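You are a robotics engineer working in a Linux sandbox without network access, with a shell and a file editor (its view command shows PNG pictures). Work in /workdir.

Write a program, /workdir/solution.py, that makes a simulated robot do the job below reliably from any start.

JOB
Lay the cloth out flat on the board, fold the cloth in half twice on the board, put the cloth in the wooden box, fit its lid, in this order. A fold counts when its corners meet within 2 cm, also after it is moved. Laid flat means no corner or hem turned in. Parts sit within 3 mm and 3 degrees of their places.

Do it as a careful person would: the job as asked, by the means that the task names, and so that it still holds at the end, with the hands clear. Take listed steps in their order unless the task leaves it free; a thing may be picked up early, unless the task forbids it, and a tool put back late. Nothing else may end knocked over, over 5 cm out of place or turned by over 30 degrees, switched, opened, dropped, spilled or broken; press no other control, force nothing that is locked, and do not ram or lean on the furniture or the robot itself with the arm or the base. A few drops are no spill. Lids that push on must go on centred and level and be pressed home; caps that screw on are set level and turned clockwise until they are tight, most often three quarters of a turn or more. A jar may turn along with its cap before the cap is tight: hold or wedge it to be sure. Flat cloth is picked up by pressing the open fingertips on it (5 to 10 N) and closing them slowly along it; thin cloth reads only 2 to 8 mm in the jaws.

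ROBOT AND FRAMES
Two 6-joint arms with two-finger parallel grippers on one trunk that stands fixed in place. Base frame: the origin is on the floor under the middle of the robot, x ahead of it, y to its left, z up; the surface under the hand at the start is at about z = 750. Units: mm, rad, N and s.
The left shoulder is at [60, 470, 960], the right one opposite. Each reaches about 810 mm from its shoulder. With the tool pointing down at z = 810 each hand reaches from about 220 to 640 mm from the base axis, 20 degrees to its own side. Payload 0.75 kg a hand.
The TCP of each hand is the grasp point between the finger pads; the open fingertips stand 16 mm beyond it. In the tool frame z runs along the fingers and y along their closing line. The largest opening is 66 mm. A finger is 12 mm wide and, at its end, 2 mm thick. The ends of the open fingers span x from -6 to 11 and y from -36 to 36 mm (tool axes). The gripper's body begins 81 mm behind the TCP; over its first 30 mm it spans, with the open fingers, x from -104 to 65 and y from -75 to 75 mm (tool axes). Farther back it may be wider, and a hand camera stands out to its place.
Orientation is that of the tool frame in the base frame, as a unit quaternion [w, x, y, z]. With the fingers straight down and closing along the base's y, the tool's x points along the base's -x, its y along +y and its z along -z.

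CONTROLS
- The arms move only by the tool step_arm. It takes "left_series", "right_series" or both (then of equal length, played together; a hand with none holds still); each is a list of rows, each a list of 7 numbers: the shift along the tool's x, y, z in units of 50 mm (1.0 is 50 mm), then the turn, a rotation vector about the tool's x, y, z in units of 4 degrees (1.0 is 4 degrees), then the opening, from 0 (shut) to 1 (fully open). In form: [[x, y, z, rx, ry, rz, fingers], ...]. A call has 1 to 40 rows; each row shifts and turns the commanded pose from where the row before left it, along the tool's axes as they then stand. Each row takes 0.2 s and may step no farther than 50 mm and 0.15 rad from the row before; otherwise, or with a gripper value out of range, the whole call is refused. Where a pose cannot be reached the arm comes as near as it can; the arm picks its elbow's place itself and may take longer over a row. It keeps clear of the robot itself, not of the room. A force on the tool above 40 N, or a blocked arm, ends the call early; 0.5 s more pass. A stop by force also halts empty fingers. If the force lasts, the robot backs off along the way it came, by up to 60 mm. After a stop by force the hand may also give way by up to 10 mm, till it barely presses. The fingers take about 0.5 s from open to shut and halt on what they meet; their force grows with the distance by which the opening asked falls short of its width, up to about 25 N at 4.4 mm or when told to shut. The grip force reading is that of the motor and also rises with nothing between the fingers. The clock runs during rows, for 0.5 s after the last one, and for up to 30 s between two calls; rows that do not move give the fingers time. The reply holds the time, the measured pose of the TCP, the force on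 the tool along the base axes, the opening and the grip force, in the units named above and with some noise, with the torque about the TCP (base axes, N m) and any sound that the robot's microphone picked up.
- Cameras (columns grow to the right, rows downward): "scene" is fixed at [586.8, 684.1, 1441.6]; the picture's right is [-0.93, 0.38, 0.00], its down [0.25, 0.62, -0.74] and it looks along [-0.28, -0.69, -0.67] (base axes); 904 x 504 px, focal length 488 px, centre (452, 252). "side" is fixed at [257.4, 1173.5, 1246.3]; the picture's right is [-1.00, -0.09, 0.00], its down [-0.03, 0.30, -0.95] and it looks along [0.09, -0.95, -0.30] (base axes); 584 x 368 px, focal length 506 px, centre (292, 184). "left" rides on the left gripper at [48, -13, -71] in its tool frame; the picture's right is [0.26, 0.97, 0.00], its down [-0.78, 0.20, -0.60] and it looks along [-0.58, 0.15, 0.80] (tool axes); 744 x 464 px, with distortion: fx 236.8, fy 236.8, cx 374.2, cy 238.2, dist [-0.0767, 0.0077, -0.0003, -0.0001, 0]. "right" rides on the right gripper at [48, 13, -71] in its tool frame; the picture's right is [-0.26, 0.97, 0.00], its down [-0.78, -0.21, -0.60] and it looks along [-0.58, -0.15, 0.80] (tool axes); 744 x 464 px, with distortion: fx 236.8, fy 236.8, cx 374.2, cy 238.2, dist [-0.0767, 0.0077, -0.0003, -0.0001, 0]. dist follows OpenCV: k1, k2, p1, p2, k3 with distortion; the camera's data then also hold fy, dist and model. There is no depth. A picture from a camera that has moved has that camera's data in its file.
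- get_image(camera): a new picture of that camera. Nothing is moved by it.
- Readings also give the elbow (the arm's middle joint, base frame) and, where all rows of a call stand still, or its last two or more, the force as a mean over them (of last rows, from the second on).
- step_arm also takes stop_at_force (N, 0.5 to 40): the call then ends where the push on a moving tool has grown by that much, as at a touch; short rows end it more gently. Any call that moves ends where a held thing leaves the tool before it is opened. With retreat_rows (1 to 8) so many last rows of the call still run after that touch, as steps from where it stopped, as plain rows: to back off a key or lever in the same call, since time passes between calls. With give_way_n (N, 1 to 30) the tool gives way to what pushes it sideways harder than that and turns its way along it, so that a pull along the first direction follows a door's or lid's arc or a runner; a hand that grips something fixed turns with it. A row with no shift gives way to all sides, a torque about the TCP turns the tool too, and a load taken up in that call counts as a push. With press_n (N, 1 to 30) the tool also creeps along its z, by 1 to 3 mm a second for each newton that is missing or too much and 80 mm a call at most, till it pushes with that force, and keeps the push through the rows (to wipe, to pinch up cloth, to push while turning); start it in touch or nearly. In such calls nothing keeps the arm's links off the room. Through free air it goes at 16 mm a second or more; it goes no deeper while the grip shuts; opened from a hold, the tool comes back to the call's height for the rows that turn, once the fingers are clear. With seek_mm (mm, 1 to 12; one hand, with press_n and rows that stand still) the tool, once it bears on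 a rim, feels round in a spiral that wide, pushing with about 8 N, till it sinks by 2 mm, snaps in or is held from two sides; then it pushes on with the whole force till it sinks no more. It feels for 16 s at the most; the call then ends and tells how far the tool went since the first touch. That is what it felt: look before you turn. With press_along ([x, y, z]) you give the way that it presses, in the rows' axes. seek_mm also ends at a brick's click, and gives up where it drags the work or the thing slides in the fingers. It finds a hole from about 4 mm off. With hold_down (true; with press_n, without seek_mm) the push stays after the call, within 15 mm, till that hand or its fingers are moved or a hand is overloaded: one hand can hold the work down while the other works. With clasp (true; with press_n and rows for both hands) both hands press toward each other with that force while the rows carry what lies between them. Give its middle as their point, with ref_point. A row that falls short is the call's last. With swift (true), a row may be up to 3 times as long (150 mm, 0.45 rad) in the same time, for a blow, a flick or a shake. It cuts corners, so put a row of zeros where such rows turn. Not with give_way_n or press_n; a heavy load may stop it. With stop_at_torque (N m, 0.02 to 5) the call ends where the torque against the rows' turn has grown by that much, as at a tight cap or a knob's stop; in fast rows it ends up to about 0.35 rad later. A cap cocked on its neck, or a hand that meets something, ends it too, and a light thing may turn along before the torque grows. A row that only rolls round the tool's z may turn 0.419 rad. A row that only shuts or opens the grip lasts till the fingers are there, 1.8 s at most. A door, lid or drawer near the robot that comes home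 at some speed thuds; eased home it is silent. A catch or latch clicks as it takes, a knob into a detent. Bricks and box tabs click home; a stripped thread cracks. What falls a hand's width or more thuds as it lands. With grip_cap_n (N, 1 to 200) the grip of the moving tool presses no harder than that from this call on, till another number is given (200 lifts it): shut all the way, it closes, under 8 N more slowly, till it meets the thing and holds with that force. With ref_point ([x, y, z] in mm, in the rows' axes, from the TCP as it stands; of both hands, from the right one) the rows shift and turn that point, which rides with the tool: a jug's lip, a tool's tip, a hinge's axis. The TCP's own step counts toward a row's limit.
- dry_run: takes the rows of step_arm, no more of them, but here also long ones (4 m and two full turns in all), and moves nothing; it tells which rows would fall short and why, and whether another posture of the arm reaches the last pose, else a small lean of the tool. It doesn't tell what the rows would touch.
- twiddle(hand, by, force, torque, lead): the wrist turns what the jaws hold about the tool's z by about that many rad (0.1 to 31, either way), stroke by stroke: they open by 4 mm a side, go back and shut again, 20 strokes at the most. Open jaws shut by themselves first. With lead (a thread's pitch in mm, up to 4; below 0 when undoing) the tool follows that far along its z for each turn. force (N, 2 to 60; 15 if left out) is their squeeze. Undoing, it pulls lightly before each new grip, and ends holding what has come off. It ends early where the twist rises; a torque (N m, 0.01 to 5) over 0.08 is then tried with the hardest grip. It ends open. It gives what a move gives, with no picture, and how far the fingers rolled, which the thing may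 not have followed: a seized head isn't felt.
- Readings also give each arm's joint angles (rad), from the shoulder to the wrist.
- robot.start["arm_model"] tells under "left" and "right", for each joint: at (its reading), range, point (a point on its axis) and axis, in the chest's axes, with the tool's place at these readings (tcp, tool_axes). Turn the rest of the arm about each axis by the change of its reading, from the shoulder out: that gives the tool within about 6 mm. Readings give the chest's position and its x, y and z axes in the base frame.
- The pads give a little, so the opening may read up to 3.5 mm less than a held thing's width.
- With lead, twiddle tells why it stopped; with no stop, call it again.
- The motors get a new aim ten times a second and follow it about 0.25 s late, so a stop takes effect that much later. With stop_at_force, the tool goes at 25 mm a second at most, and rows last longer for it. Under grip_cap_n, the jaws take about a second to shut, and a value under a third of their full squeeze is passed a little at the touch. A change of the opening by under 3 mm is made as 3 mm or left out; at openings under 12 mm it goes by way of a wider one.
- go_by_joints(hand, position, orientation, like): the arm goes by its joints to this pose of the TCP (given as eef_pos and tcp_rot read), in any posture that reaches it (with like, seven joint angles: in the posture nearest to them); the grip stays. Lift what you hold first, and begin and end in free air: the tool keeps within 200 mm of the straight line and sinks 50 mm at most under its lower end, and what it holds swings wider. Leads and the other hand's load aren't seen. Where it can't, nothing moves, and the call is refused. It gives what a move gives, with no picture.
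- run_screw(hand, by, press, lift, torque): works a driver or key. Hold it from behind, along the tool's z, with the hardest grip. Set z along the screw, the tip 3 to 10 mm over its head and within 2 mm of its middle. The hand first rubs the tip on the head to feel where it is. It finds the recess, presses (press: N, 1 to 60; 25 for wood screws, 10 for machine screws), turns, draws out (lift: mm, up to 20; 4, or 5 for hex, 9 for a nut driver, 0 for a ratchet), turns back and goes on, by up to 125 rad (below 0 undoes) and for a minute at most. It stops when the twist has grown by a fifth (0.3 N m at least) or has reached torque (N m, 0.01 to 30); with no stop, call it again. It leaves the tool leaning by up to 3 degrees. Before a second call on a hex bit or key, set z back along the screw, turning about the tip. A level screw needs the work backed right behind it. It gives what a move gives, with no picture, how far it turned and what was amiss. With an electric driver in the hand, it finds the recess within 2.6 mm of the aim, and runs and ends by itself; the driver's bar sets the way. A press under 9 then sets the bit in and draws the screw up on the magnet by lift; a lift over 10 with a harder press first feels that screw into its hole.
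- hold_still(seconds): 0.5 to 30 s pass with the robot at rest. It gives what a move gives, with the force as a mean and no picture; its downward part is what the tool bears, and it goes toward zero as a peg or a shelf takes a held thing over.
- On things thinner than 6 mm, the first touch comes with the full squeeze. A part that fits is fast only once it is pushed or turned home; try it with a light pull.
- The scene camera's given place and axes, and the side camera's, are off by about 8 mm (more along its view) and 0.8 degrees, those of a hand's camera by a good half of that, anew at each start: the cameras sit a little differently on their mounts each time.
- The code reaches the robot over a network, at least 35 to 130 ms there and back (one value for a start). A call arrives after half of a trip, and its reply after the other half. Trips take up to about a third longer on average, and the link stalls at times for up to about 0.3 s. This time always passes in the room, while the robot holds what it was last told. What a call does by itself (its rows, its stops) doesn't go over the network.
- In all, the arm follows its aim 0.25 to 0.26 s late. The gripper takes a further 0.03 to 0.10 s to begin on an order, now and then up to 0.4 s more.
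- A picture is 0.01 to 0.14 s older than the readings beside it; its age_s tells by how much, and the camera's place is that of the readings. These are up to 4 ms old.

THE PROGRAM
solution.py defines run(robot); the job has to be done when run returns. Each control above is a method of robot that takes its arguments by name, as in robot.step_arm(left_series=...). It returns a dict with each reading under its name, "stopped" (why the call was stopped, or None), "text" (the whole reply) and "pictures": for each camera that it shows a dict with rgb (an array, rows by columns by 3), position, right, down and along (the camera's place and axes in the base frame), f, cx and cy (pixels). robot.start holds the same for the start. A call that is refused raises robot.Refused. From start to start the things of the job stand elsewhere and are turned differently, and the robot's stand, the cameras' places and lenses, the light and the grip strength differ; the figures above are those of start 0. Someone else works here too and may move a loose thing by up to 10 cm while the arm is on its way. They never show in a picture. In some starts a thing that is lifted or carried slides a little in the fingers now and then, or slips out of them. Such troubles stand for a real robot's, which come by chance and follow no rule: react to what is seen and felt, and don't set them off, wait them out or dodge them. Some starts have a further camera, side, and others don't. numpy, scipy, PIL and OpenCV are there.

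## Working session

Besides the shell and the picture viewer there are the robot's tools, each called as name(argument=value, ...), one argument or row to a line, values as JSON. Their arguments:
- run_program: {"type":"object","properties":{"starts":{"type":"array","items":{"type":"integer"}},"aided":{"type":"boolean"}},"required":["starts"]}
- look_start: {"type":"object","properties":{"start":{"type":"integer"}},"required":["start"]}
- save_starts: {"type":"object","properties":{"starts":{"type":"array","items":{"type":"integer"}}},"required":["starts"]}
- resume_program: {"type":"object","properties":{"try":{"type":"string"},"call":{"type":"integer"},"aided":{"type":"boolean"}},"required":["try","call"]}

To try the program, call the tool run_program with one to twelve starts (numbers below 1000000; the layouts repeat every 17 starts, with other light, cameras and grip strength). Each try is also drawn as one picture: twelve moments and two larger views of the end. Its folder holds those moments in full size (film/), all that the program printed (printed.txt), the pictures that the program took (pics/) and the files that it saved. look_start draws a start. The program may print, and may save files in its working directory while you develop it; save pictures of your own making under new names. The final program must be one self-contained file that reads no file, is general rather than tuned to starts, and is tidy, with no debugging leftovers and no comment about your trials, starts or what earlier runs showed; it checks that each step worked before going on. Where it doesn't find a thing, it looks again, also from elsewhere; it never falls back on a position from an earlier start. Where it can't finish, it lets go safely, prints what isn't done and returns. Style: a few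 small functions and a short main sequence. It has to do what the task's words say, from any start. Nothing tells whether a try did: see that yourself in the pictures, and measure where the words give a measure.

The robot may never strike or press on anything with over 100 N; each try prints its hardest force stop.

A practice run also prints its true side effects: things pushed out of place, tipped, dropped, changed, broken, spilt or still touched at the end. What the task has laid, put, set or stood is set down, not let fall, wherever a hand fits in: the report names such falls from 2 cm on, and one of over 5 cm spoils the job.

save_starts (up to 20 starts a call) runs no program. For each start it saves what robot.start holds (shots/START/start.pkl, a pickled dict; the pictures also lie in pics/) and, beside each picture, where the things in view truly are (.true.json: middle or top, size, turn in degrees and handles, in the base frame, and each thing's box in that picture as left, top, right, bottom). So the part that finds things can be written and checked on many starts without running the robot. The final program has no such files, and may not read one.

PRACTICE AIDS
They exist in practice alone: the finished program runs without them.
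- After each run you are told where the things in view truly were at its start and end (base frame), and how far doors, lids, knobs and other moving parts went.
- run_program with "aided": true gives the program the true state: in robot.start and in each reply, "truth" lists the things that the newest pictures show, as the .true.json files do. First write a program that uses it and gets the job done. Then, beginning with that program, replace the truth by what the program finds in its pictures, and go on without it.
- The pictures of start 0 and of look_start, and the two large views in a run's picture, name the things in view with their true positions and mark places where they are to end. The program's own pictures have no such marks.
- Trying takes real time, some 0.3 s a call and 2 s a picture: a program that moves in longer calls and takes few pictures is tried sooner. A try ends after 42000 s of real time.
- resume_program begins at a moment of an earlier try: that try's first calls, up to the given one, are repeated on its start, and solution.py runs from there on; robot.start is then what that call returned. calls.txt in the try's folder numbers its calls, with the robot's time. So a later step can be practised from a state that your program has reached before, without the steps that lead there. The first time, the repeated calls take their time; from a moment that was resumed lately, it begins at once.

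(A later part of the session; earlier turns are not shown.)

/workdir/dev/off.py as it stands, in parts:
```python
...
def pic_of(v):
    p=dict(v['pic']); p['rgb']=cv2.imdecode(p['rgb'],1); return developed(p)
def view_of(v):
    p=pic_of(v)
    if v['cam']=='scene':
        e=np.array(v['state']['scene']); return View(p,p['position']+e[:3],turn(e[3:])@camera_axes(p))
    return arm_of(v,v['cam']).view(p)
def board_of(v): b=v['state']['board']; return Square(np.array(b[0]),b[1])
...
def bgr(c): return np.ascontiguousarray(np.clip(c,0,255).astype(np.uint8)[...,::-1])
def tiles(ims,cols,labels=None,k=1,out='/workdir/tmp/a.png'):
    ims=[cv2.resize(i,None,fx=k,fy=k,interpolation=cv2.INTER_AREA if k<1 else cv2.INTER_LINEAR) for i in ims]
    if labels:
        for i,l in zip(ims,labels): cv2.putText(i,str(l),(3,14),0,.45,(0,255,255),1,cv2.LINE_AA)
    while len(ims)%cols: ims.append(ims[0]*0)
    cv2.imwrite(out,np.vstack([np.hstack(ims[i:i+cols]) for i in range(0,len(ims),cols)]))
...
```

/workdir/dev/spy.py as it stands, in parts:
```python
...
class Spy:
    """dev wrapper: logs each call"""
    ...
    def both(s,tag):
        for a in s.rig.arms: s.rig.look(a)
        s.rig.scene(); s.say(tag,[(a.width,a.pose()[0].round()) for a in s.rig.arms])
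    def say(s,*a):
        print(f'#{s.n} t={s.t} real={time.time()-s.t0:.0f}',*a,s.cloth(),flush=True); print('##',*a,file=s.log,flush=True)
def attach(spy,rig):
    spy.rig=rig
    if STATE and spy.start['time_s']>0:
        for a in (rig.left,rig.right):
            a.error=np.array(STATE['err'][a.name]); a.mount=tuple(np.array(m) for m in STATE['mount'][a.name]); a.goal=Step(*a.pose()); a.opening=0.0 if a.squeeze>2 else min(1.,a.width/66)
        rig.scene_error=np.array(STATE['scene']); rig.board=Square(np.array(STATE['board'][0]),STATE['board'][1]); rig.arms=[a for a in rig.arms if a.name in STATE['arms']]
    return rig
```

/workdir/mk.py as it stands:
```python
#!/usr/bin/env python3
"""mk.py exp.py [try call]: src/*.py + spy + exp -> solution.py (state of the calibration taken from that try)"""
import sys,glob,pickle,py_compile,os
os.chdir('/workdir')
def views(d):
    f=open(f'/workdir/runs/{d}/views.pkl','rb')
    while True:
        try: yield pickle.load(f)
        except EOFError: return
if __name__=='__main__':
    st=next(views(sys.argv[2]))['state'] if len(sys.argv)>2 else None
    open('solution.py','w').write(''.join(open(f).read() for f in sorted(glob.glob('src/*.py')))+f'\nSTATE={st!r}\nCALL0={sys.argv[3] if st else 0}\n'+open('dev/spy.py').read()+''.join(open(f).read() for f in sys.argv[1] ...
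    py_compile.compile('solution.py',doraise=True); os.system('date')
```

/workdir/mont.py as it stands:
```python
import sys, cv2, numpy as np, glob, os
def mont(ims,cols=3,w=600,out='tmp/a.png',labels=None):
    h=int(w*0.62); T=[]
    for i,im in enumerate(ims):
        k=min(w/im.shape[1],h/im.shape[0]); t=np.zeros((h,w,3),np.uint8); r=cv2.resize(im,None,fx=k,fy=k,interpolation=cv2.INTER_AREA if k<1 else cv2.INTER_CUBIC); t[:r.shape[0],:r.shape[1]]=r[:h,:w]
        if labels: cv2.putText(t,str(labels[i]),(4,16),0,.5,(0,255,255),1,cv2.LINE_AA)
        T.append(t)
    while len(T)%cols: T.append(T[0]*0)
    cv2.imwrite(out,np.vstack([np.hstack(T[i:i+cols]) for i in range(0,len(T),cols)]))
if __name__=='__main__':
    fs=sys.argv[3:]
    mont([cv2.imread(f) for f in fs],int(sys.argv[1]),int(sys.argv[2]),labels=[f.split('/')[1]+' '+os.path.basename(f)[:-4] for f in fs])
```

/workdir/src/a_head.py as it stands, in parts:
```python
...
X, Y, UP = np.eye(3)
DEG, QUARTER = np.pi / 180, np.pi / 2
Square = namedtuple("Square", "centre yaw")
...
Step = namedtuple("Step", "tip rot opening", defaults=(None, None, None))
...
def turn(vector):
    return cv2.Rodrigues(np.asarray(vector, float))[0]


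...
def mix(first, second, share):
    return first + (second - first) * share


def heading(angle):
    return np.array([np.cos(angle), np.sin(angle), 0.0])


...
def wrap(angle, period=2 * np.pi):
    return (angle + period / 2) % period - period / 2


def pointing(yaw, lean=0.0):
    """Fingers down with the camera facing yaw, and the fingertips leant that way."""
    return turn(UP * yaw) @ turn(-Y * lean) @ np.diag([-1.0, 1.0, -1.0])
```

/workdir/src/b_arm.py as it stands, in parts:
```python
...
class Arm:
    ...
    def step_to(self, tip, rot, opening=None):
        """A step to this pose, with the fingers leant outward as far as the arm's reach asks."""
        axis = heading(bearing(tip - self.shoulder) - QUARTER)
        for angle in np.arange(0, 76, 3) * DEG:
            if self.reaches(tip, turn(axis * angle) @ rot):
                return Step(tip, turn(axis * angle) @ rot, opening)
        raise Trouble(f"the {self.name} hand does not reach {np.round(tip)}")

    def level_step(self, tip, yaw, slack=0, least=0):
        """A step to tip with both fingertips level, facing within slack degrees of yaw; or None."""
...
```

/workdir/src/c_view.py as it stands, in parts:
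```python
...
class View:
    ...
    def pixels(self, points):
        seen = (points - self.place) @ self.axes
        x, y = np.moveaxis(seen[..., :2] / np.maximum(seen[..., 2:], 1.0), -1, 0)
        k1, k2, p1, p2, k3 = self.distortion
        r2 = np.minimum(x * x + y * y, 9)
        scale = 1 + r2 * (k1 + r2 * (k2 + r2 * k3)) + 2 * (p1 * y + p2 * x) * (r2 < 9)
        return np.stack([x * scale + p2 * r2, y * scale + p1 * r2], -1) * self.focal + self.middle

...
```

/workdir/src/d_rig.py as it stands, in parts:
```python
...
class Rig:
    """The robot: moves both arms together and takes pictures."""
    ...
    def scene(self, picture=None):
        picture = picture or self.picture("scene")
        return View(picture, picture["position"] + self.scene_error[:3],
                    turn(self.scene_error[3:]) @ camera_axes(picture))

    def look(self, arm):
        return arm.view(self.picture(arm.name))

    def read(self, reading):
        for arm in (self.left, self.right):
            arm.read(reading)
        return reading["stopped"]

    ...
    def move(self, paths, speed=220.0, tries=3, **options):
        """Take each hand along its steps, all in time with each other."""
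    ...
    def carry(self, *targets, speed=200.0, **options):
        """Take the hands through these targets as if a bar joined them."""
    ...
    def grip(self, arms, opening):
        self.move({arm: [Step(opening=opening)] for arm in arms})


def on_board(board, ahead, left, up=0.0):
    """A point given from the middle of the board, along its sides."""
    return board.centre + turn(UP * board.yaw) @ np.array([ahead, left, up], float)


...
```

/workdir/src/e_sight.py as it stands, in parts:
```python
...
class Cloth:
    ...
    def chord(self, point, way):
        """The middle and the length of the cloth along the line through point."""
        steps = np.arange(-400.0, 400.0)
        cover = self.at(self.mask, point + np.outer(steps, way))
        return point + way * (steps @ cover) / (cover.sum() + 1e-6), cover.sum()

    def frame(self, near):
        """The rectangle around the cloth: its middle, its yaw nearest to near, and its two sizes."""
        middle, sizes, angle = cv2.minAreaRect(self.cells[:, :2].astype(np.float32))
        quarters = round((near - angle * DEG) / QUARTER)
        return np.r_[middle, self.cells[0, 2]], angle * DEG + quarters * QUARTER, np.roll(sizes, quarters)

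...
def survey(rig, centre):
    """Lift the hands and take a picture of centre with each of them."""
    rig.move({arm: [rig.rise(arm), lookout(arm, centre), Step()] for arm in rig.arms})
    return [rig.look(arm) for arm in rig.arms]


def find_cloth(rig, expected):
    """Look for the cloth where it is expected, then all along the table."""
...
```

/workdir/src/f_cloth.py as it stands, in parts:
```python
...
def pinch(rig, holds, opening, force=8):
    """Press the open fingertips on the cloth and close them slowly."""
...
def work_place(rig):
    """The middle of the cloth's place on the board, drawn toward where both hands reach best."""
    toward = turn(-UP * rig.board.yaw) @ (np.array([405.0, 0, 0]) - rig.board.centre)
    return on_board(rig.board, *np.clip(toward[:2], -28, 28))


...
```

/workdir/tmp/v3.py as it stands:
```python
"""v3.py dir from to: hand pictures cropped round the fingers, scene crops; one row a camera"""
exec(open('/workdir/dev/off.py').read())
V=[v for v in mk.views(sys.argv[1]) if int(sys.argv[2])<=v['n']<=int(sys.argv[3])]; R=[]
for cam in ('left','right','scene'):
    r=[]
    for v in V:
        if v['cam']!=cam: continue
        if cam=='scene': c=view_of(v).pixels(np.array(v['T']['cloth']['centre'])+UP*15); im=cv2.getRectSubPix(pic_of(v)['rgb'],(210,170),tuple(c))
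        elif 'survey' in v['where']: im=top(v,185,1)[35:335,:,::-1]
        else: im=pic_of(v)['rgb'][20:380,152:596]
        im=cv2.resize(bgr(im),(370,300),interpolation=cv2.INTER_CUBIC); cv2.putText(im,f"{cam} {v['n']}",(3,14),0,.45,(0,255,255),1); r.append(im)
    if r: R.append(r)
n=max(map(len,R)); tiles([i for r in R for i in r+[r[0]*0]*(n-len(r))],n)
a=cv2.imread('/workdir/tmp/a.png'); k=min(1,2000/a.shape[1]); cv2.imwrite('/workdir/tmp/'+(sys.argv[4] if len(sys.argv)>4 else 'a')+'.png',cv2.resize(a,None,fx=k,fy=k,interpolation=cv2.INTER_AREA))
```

resume_program(
  try="033_start2",
  call=181,
  aided=true,
)

```text
start 2: the program ran to its end; ended at 371 s after 62 calls; force stops 0; side effects: none; picture: runs/035_start2/film.png
truly, at the start (base frame, mm): cloth middle [427.0, 351.0, 755.0], its own corners [[405.0, 417.0, 734.0], [342.0, 364.0, 741.0], [535.0, 308.0, 734.0], [442.0, 409.0, 734.0]], 22% lying open; board top [421.0, -32.0, 739.0], turned -91.0 degrees; cloth box top [324.0, -381.0, 739.0], turned -91.0 degrees; wooden lid middle [600.0, -383.0, 755.0], turned -117.0 degrees; wooden box middle [324.0, -381.0, 755.0], turned -91.0 degrees
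truly, at the end (base frame, mm): cloth middle [509.0, 1.0, 743.0], its own corners [[576.0, 77.0, 751.0], [570.0, 76.0, 754.0], [578.0, 77.0, 743.0], [573.0, 87.0, 741.0]], 26% lying open; board top [421.0, -32.0, 739.0], turned -91.0 degrees; cloth box top [324.0, -381.0, 739.0], turned -91.0 degrees; wooden lid middle [600.0, -383.0, 755.0], turned -117.0 degrees; wooden box middle [324.0, -381.0, 755.0], turned -91.0 degrees
#189 t=313.3 real=9 -115 [[268, 75, 744], [267, 78, 740], [582, 61, 746], [577, 63, 748]] open=0.48 top=761.0
#190 t=316.0 real=13 -83 [[269, 75, 744], [268, 79, 740], [582, 61, 746], [578, 63, 747]] open=0.48 top=761.0
#191 t=318.8 real=16 -17 [[269, 75, 744], [268, 79, 740], [583, 62, 746], [579, 64, 747]] open=0.48 top=761.0
#192 t=321.4 real=20 17 [[269, 75, 744], [268, 79, 740], [584, 62, 746], [579, 65, 747]] open=0.48 top=761.0
#193 t=324.2 real=23 83 [[269, 73, 743], [268, 77, 740], [583, 69, 747], [579, 71, 747]] open=0.49 top=761.0
#194 t=326.8 real=26 115 [[270, 73, 743], [268, 77, 740], [583, 70, 746], [579, 71, 747]] open=0.5 top=760.0
#197 t=331.2 real=29 creased (array([425.9,   0.6, 739. ]), 0.0, array([318., 156.])) [[270, 73, 743], [268, 77, 740], [583, 70, 746], [579, 71, 747]] open=0.5 top=760.0
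#204 t=342.0 real=49 pinched [(7.6, array([295.,  60., 740.])), (11.8, array([298., -46., 743.]))] [[294, 69, 748], [295, 69, 740], [575, 73, 746], [571, 73, 748]] open=0.45 top=770.0
#210 t=345.8 real=62 (0.12, 35) [(3.4, array([313.,  63., 780.])), (11.8, array([315., -47., 779.]))] [[314, 74, 786], [315, 74, 779], [575, 73, 746], [571, 73, 748]] open=0.42 top=804.0
#214 t=347.5 real=68 (0.3, 75) [(3.4, array([354.,  62., 816.])), (11.8, array([355., -48., 816.]))] [[354, 72, 823], [355, 72, 815], [575, 73, 746], [571, 73, 748]] open=0.36 top=841.0
#218 t=349.2 real=74 (0.53, 90) [(3.4, array([412.,  59., 830.])), (11.8, array([410., -49., 831.]))] [[412, 70, 836], [413, 71, 829], [575, 73, 746], [571, 73, 748]] open=0.3 top=855.0
#222 t=351.1 real=80 (0.78, 70) [(3.4, array([471.,  58., 810.])), (11.8, array([472., -50., 811.]))] [[472, 69, 817], [473, 69, 810], [575, 73, 746], [571, 73, 748]] open=0.27 top=835.0
#226 t=353.2 real=87 (1, 28) [(3.4, array([525.,  55., 769.])), (11.8, array([526., -51., 769.]))] [[526, 66, 777], [527, 66, 770], [575, 73, 746], [571, 73, 748]] open=0.25 top=795.0
#231 t=355.7 real=94 open [(66.1, array([530.,  58., 811.])), (66.1, array([532., -57., 812.]))] [[566, 67, 763], [559, 67, 766], [576, 73, 745], [572, 80, 745]] open=0.26 top=775.0
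#240 t=367.8 real=118 pat [(6.8, array([576.,  58., 823.])), (6.5, array([572., -58., 814.]))] [[576, 77, 751], [570, 76, 754], [578, 77, 743], [573, 87, 741]] open=0.26 top=758.0
#243 t=371.1 real=121 fold2 (array([510.6,   0.5, 739. ]), 0.1106572145133426, array([162.8, 163.7])) [[576, 77, 751], [570, 76, 754], [578, 77, 743], [573, 87, 741]] open=0.26 top=758.0
```

```bash
cd /workdir && head -9 runs/035_start2/printed.txt; python3 tmp/v3.py 035_start2 190 245 b
```

```text
#189 t=313.3 real=9 -115 [[268, 75, 744], [267, 78, 740], [582, 61, 746], [577, 63, 748]] open=0.48 top=761.0
#190 t=316.0 real=13 -83 [[269, 75, 744], [268, 79, 740], [582, 61, 746], [578, 63, 747]] open=0.48 top=761.0
#191 t=318.8 real=16 -17 [[269, 75, 744], [268, 79, 740], [583, 62, 746], [579, 64, 747]] open=0.48 top=761.0
#192 t=321.4 real=20 17 [[269, 75, 744], [268, 79, 740], [584, 62, 746], [579, 65, 747]] open=0.48 top=761.0
#193 t=324.2 real=23 83 [[269, 73, 743], [268, 77, 740], [583, 69, 747], [579, 71, 747]] open=0.49 top=761.0
#194 t=326.8 real=26 115 [[270, 73, 743], [268, 77, 740], [583, 70, 746], [579, 71, 747]] open=0.5 top=760.0
#197 t=331.2 real=29 creased (array([425.9,   0.6, 739. ]), 0.0, array([318., 156.])) [[270, 73, 743], [268, 77, 740], [583, 70, 746], [579, 71, 747]] open=0.5 top=760.0
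#204 t=342.0 real=49 pinched [(7.6, array([295.,  60., 740.])), (11.8, array([298., -46., 743.]))] [[294, 69, 748], [295, 69, 740], [575, 73, 746], [571, 73, 748]] open=0.45 top=770.0
#210 t=345.8 real=62 (0.12, 35) [(3.4, array([313.,  63., 780.])), (11.8, array([315., -47., 779.]))] [[314, 74, 786], [315, 74, 779], [575, 73, 746], [571, 73, 748]] open=0.42 top=804.0
```

View /workdir/tmp/b.png

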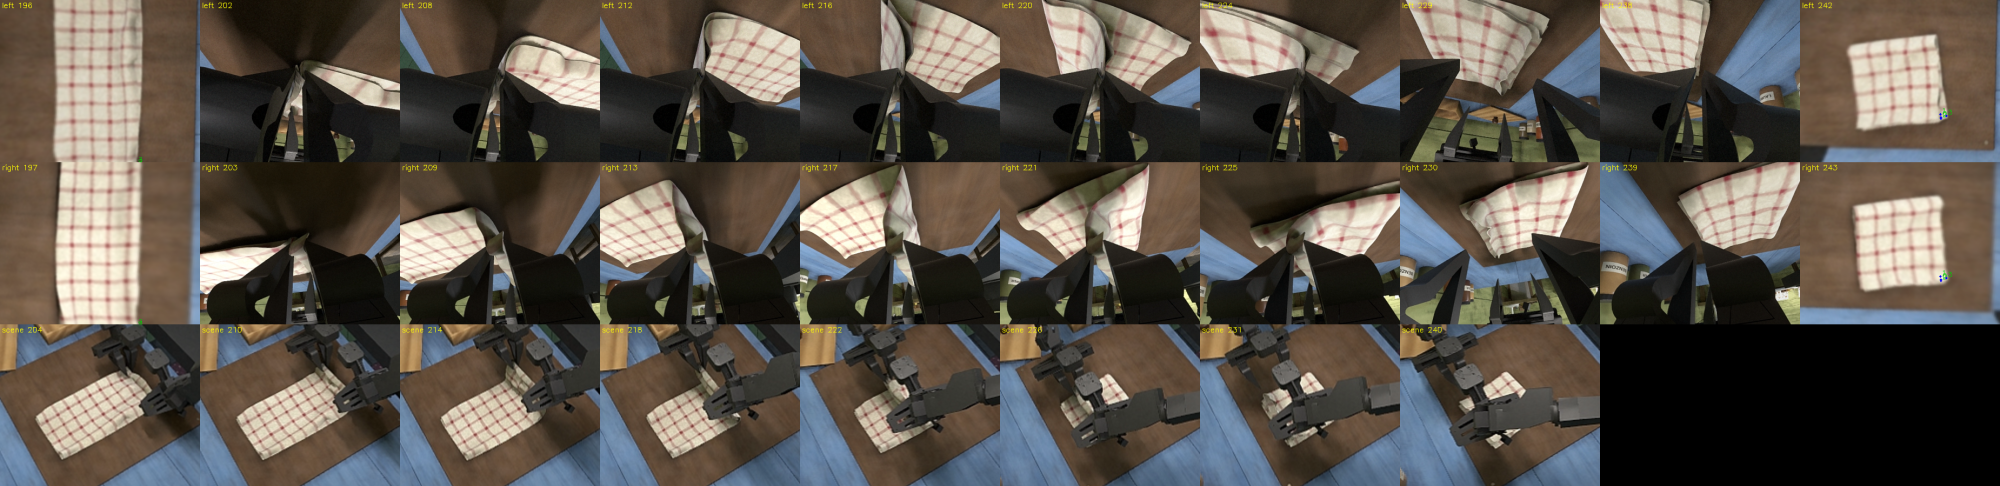

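```bash
cd /workdir
cat > dev/e17.py <<'EOF'
def true_sq(rig,name,up):
    s=rig.robot; t=s.T[name]; c=np.array(t['centre'])+rig.board.centre-np.array(s.T['board']['top']); c[2]=rig.board.centre[2]-6+up
    return Square(c,wrap(t['yaw']*DEG,QUARTER))
def run(robot):
    spy=Spy(robot); rig=attach(spy,Rig(spy)); B=rig.board; a=rig.right
    cloth=find_cloth(rig,work_place(rig)+X*80); rig.scene(); box=true_sq(rig,'wooden box',45)
    m,yaw,sz=cloth.frame(B.yaw); way=heading(yaw); mid,size=cloth.chord(m,way)
    hold=a.level_step(mid-way*(size/2-9),yaw+QUARTER)
    pinch(rig,{a:hold},.6); spy.both('pinched')
    def at(ahead,left,up,sw=1): return {a:Step(on_board(box,ahead,left,up-39),pointing(mix(yaw+QUARTER,box.yaw+np.pi,sw),5*DEG))}
    loc=(hold.tip-box.centre)@turn(UP*box.yaw)
    rig.carry(at(loc[0]*.5,loc[1]-10,25,.25),at(0,loc[1]-50,25,.65),at(-10,200,30),at(0,150,60),speed=80); spy.both('before')
    rig.carry(at(0,40,60),speed=80); spy.both('over')
    rig.carry(at(0,-40,50),at(0,-70,35),speed=80); spy.both('in')
    rig.carry(at(0,-68,12),speed=80); rig.grip([a],.4); rig.carry(at(0,-68,80)); spy.both('open')
    survey(rig,box.centre*[1,0,1]-Y*250); rig.scene()
    for c in (box.centre,true_sq(rig,'wooden lid',14).centre):
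        rig.move({a:[a.step_to(c-X*60+UP*190,pointing(0,-15*DEG),1.)]}); rig.look(a)
    spy.say('end')
EOF
./mk.py dev/e17.py 035_start2 243
```

```text
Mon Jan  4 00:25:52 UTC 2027
```

resume_program(
  try="035_start2",
  call=243,
  aided=true,
)

```text
start 2: the program crashed; ended at 399 s after 24 calls; force stops 0; side effects: paste cloth is still touched; picture: runs/036_start2/film.png
truly, at the start (base frame, mm): cloth middle [427.0, 351.0, 755.0], its own corners [[405.0, 417.0, 734.0], [342.0, 364.0, 741.0], [535.0, 308.0, 734.0], [442.0, 409.0, 734.0]], 22% lying open; board top [421.0, -32.0, 739.0], turned -91.0 degrees; cloth box top [324.0, -381.0, 739.0], turned -91.0 degrees; wooden lid middle [600.0, -383.0, 755.0], turned -117.0 degrees; wooden box middle [324.0, -381.0, 755.0], turned -91.0 degrees
truly, at the end (base frame, mm): cloth middle [333.0, -272.0, 772.0], its own corners [[278.0, -192.0, 750.0], [271.0, -219.0, 749.0], [276.0, -193.0, 742.0], [266.0, -194.0, 740.0]], 23% lying open; board top [421.0, -32.0, 739.0], turned -91.0 degrees; cloth box top [324.0, -381.0, 739.0], turned -91.0 degrees; wooden lid middle [600.0, -383.0, 755.0], turned -117.0 degrees; wooden box middle [324.0, -381.0, 755.0], turned -91.0 degrees
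#258 t=388.6 real=31 pinched [(66.1, array([ 360.,  530., 1029.])), (1.9, array([437.,  -5., 740.]))] [[577, 77, 751], [559, 74, 755], [577, 77, 743], [573, 87, 741]] open=0.26 top=770.0
#263 t=395.9 real=57 before [(66.1, array([ 360.,  530., 1029.])), (1.9, array([ 327., -231.,  798.]))] [[286, -88, 753], [279, -116, 752], [284, -88, 743], [275, -89, 741]] open=0.23 top=812.0
#267 t=398.8 real=66 over [(66.1, array([ 360.,  530., 1029.])), (1.9, array([ 327., -339.,  800.]))] [[278, -192, 750], [271, -219, 749], [276, -193, 742], [266, -194, 740]] open=0.23 top=814.0
Traceback (most recent call last):
  File "solution.py", line 850, in run
    rig.carry(at(0,-40,50),at(0,-70,35),speed=80); spy.both('in')
    ~~~~~~~~~^^^^^^^^^^^^^^^^^^^^^^^^^^^^^^^^^^^^
  File "solution.py", line 410, in carry
    paths[arm].append(arm.step_to(mix(*middles, share) + spoke, rot))
                      ~~~~~~~~~~~^^^^^^^^^^^^^^^^^^^^^^^^^^^^^^^^^^^
  File "solution.py", line 137, in step_to
    raise Trouble(f"the {self.name} hand does not reach {np.round(tip)}")
<run_path>.Trouble: the right hand does not reach [ 324. -381.  792.]
```

```bash
cd /workdir && cat > tmp/v4.py <<'EOF'
"""v4.py dir from to cams: whole pictures"""
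exec(open('/workdir/dev/off.py').read())
V=[v for d in sys.argv[1].split(',') for v in mk.views(d) if int(sys.argv[2])<=v['n']<=int(sys.argv[3]) and v['cam'] in sys.argv[4]]
def im(v):
    if v['cam']!='scene': return pic_of(v)['rgb']
    return cv2.resize(cv2.getRectSubPix(pic_of(v)['rgb'],(298,186),tuple(view_of(v).pixels(on_board(board_of(v),0,-220,20)))),(744,464),interpolation=cv2.INTER_CUBIC)
tiles([bgr(im(v)) for v in V],4,[f"{v['cam']} {v['n']}" for v in V],.66)
EOF
python3 tmp/v4.py 036_start2 252 330 right,scene
```

```text
(no output)
```

View /workdir/tmp/a.png

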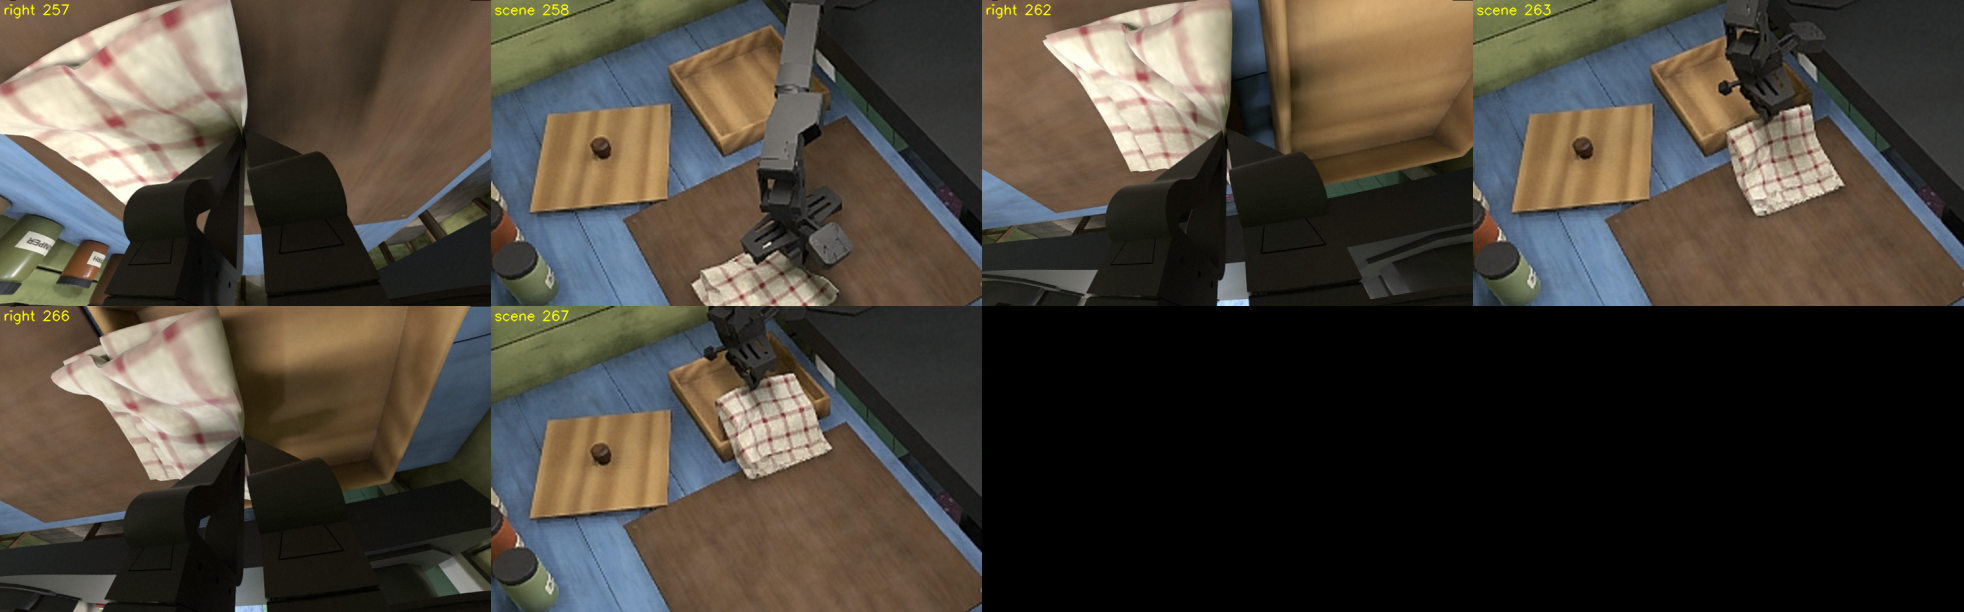

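```bash
cd /workdir && ls src dev tmp && wc -l src/*.py
```

```text
dev:
base.py
bk.py
bkv.py
e1.py
e10.py
e11.py
e12.py
e13.py
e14.py
e15.py
e16.py
e17.py
e2.py
e3.py
e4.py
e5.py
e6.py
e7.py
e8.py
e9.py
kin.py
off.py
old_carryover.py
prim.py
spy.py
vis.py

src:
a_head.py
b_arm.py
c_view.py
d_rig.py
e_sight.py
f_cloth.py
g_fold.py

tmp:
a.png
b.png
cal.py
cal2.py
cal3.py
cal4.py
cal5.py
calfit.pkl
col.py
e.py
fr.py
fr2.py
m1.py
p1.py
p2.py
sc0.png
sc1.png
sc2.png
sc3.png
sc4.png
v1.py
v2.py
v3.py
v4.py
   66 src/a_head.py
  129 src/b_arm.py
  131 src/c_view.py
  158 src/d_rig.py
  108 src/e_sight.py
  119 src/f_cloth.py
   60 src/g_fold.py
  771 total
```

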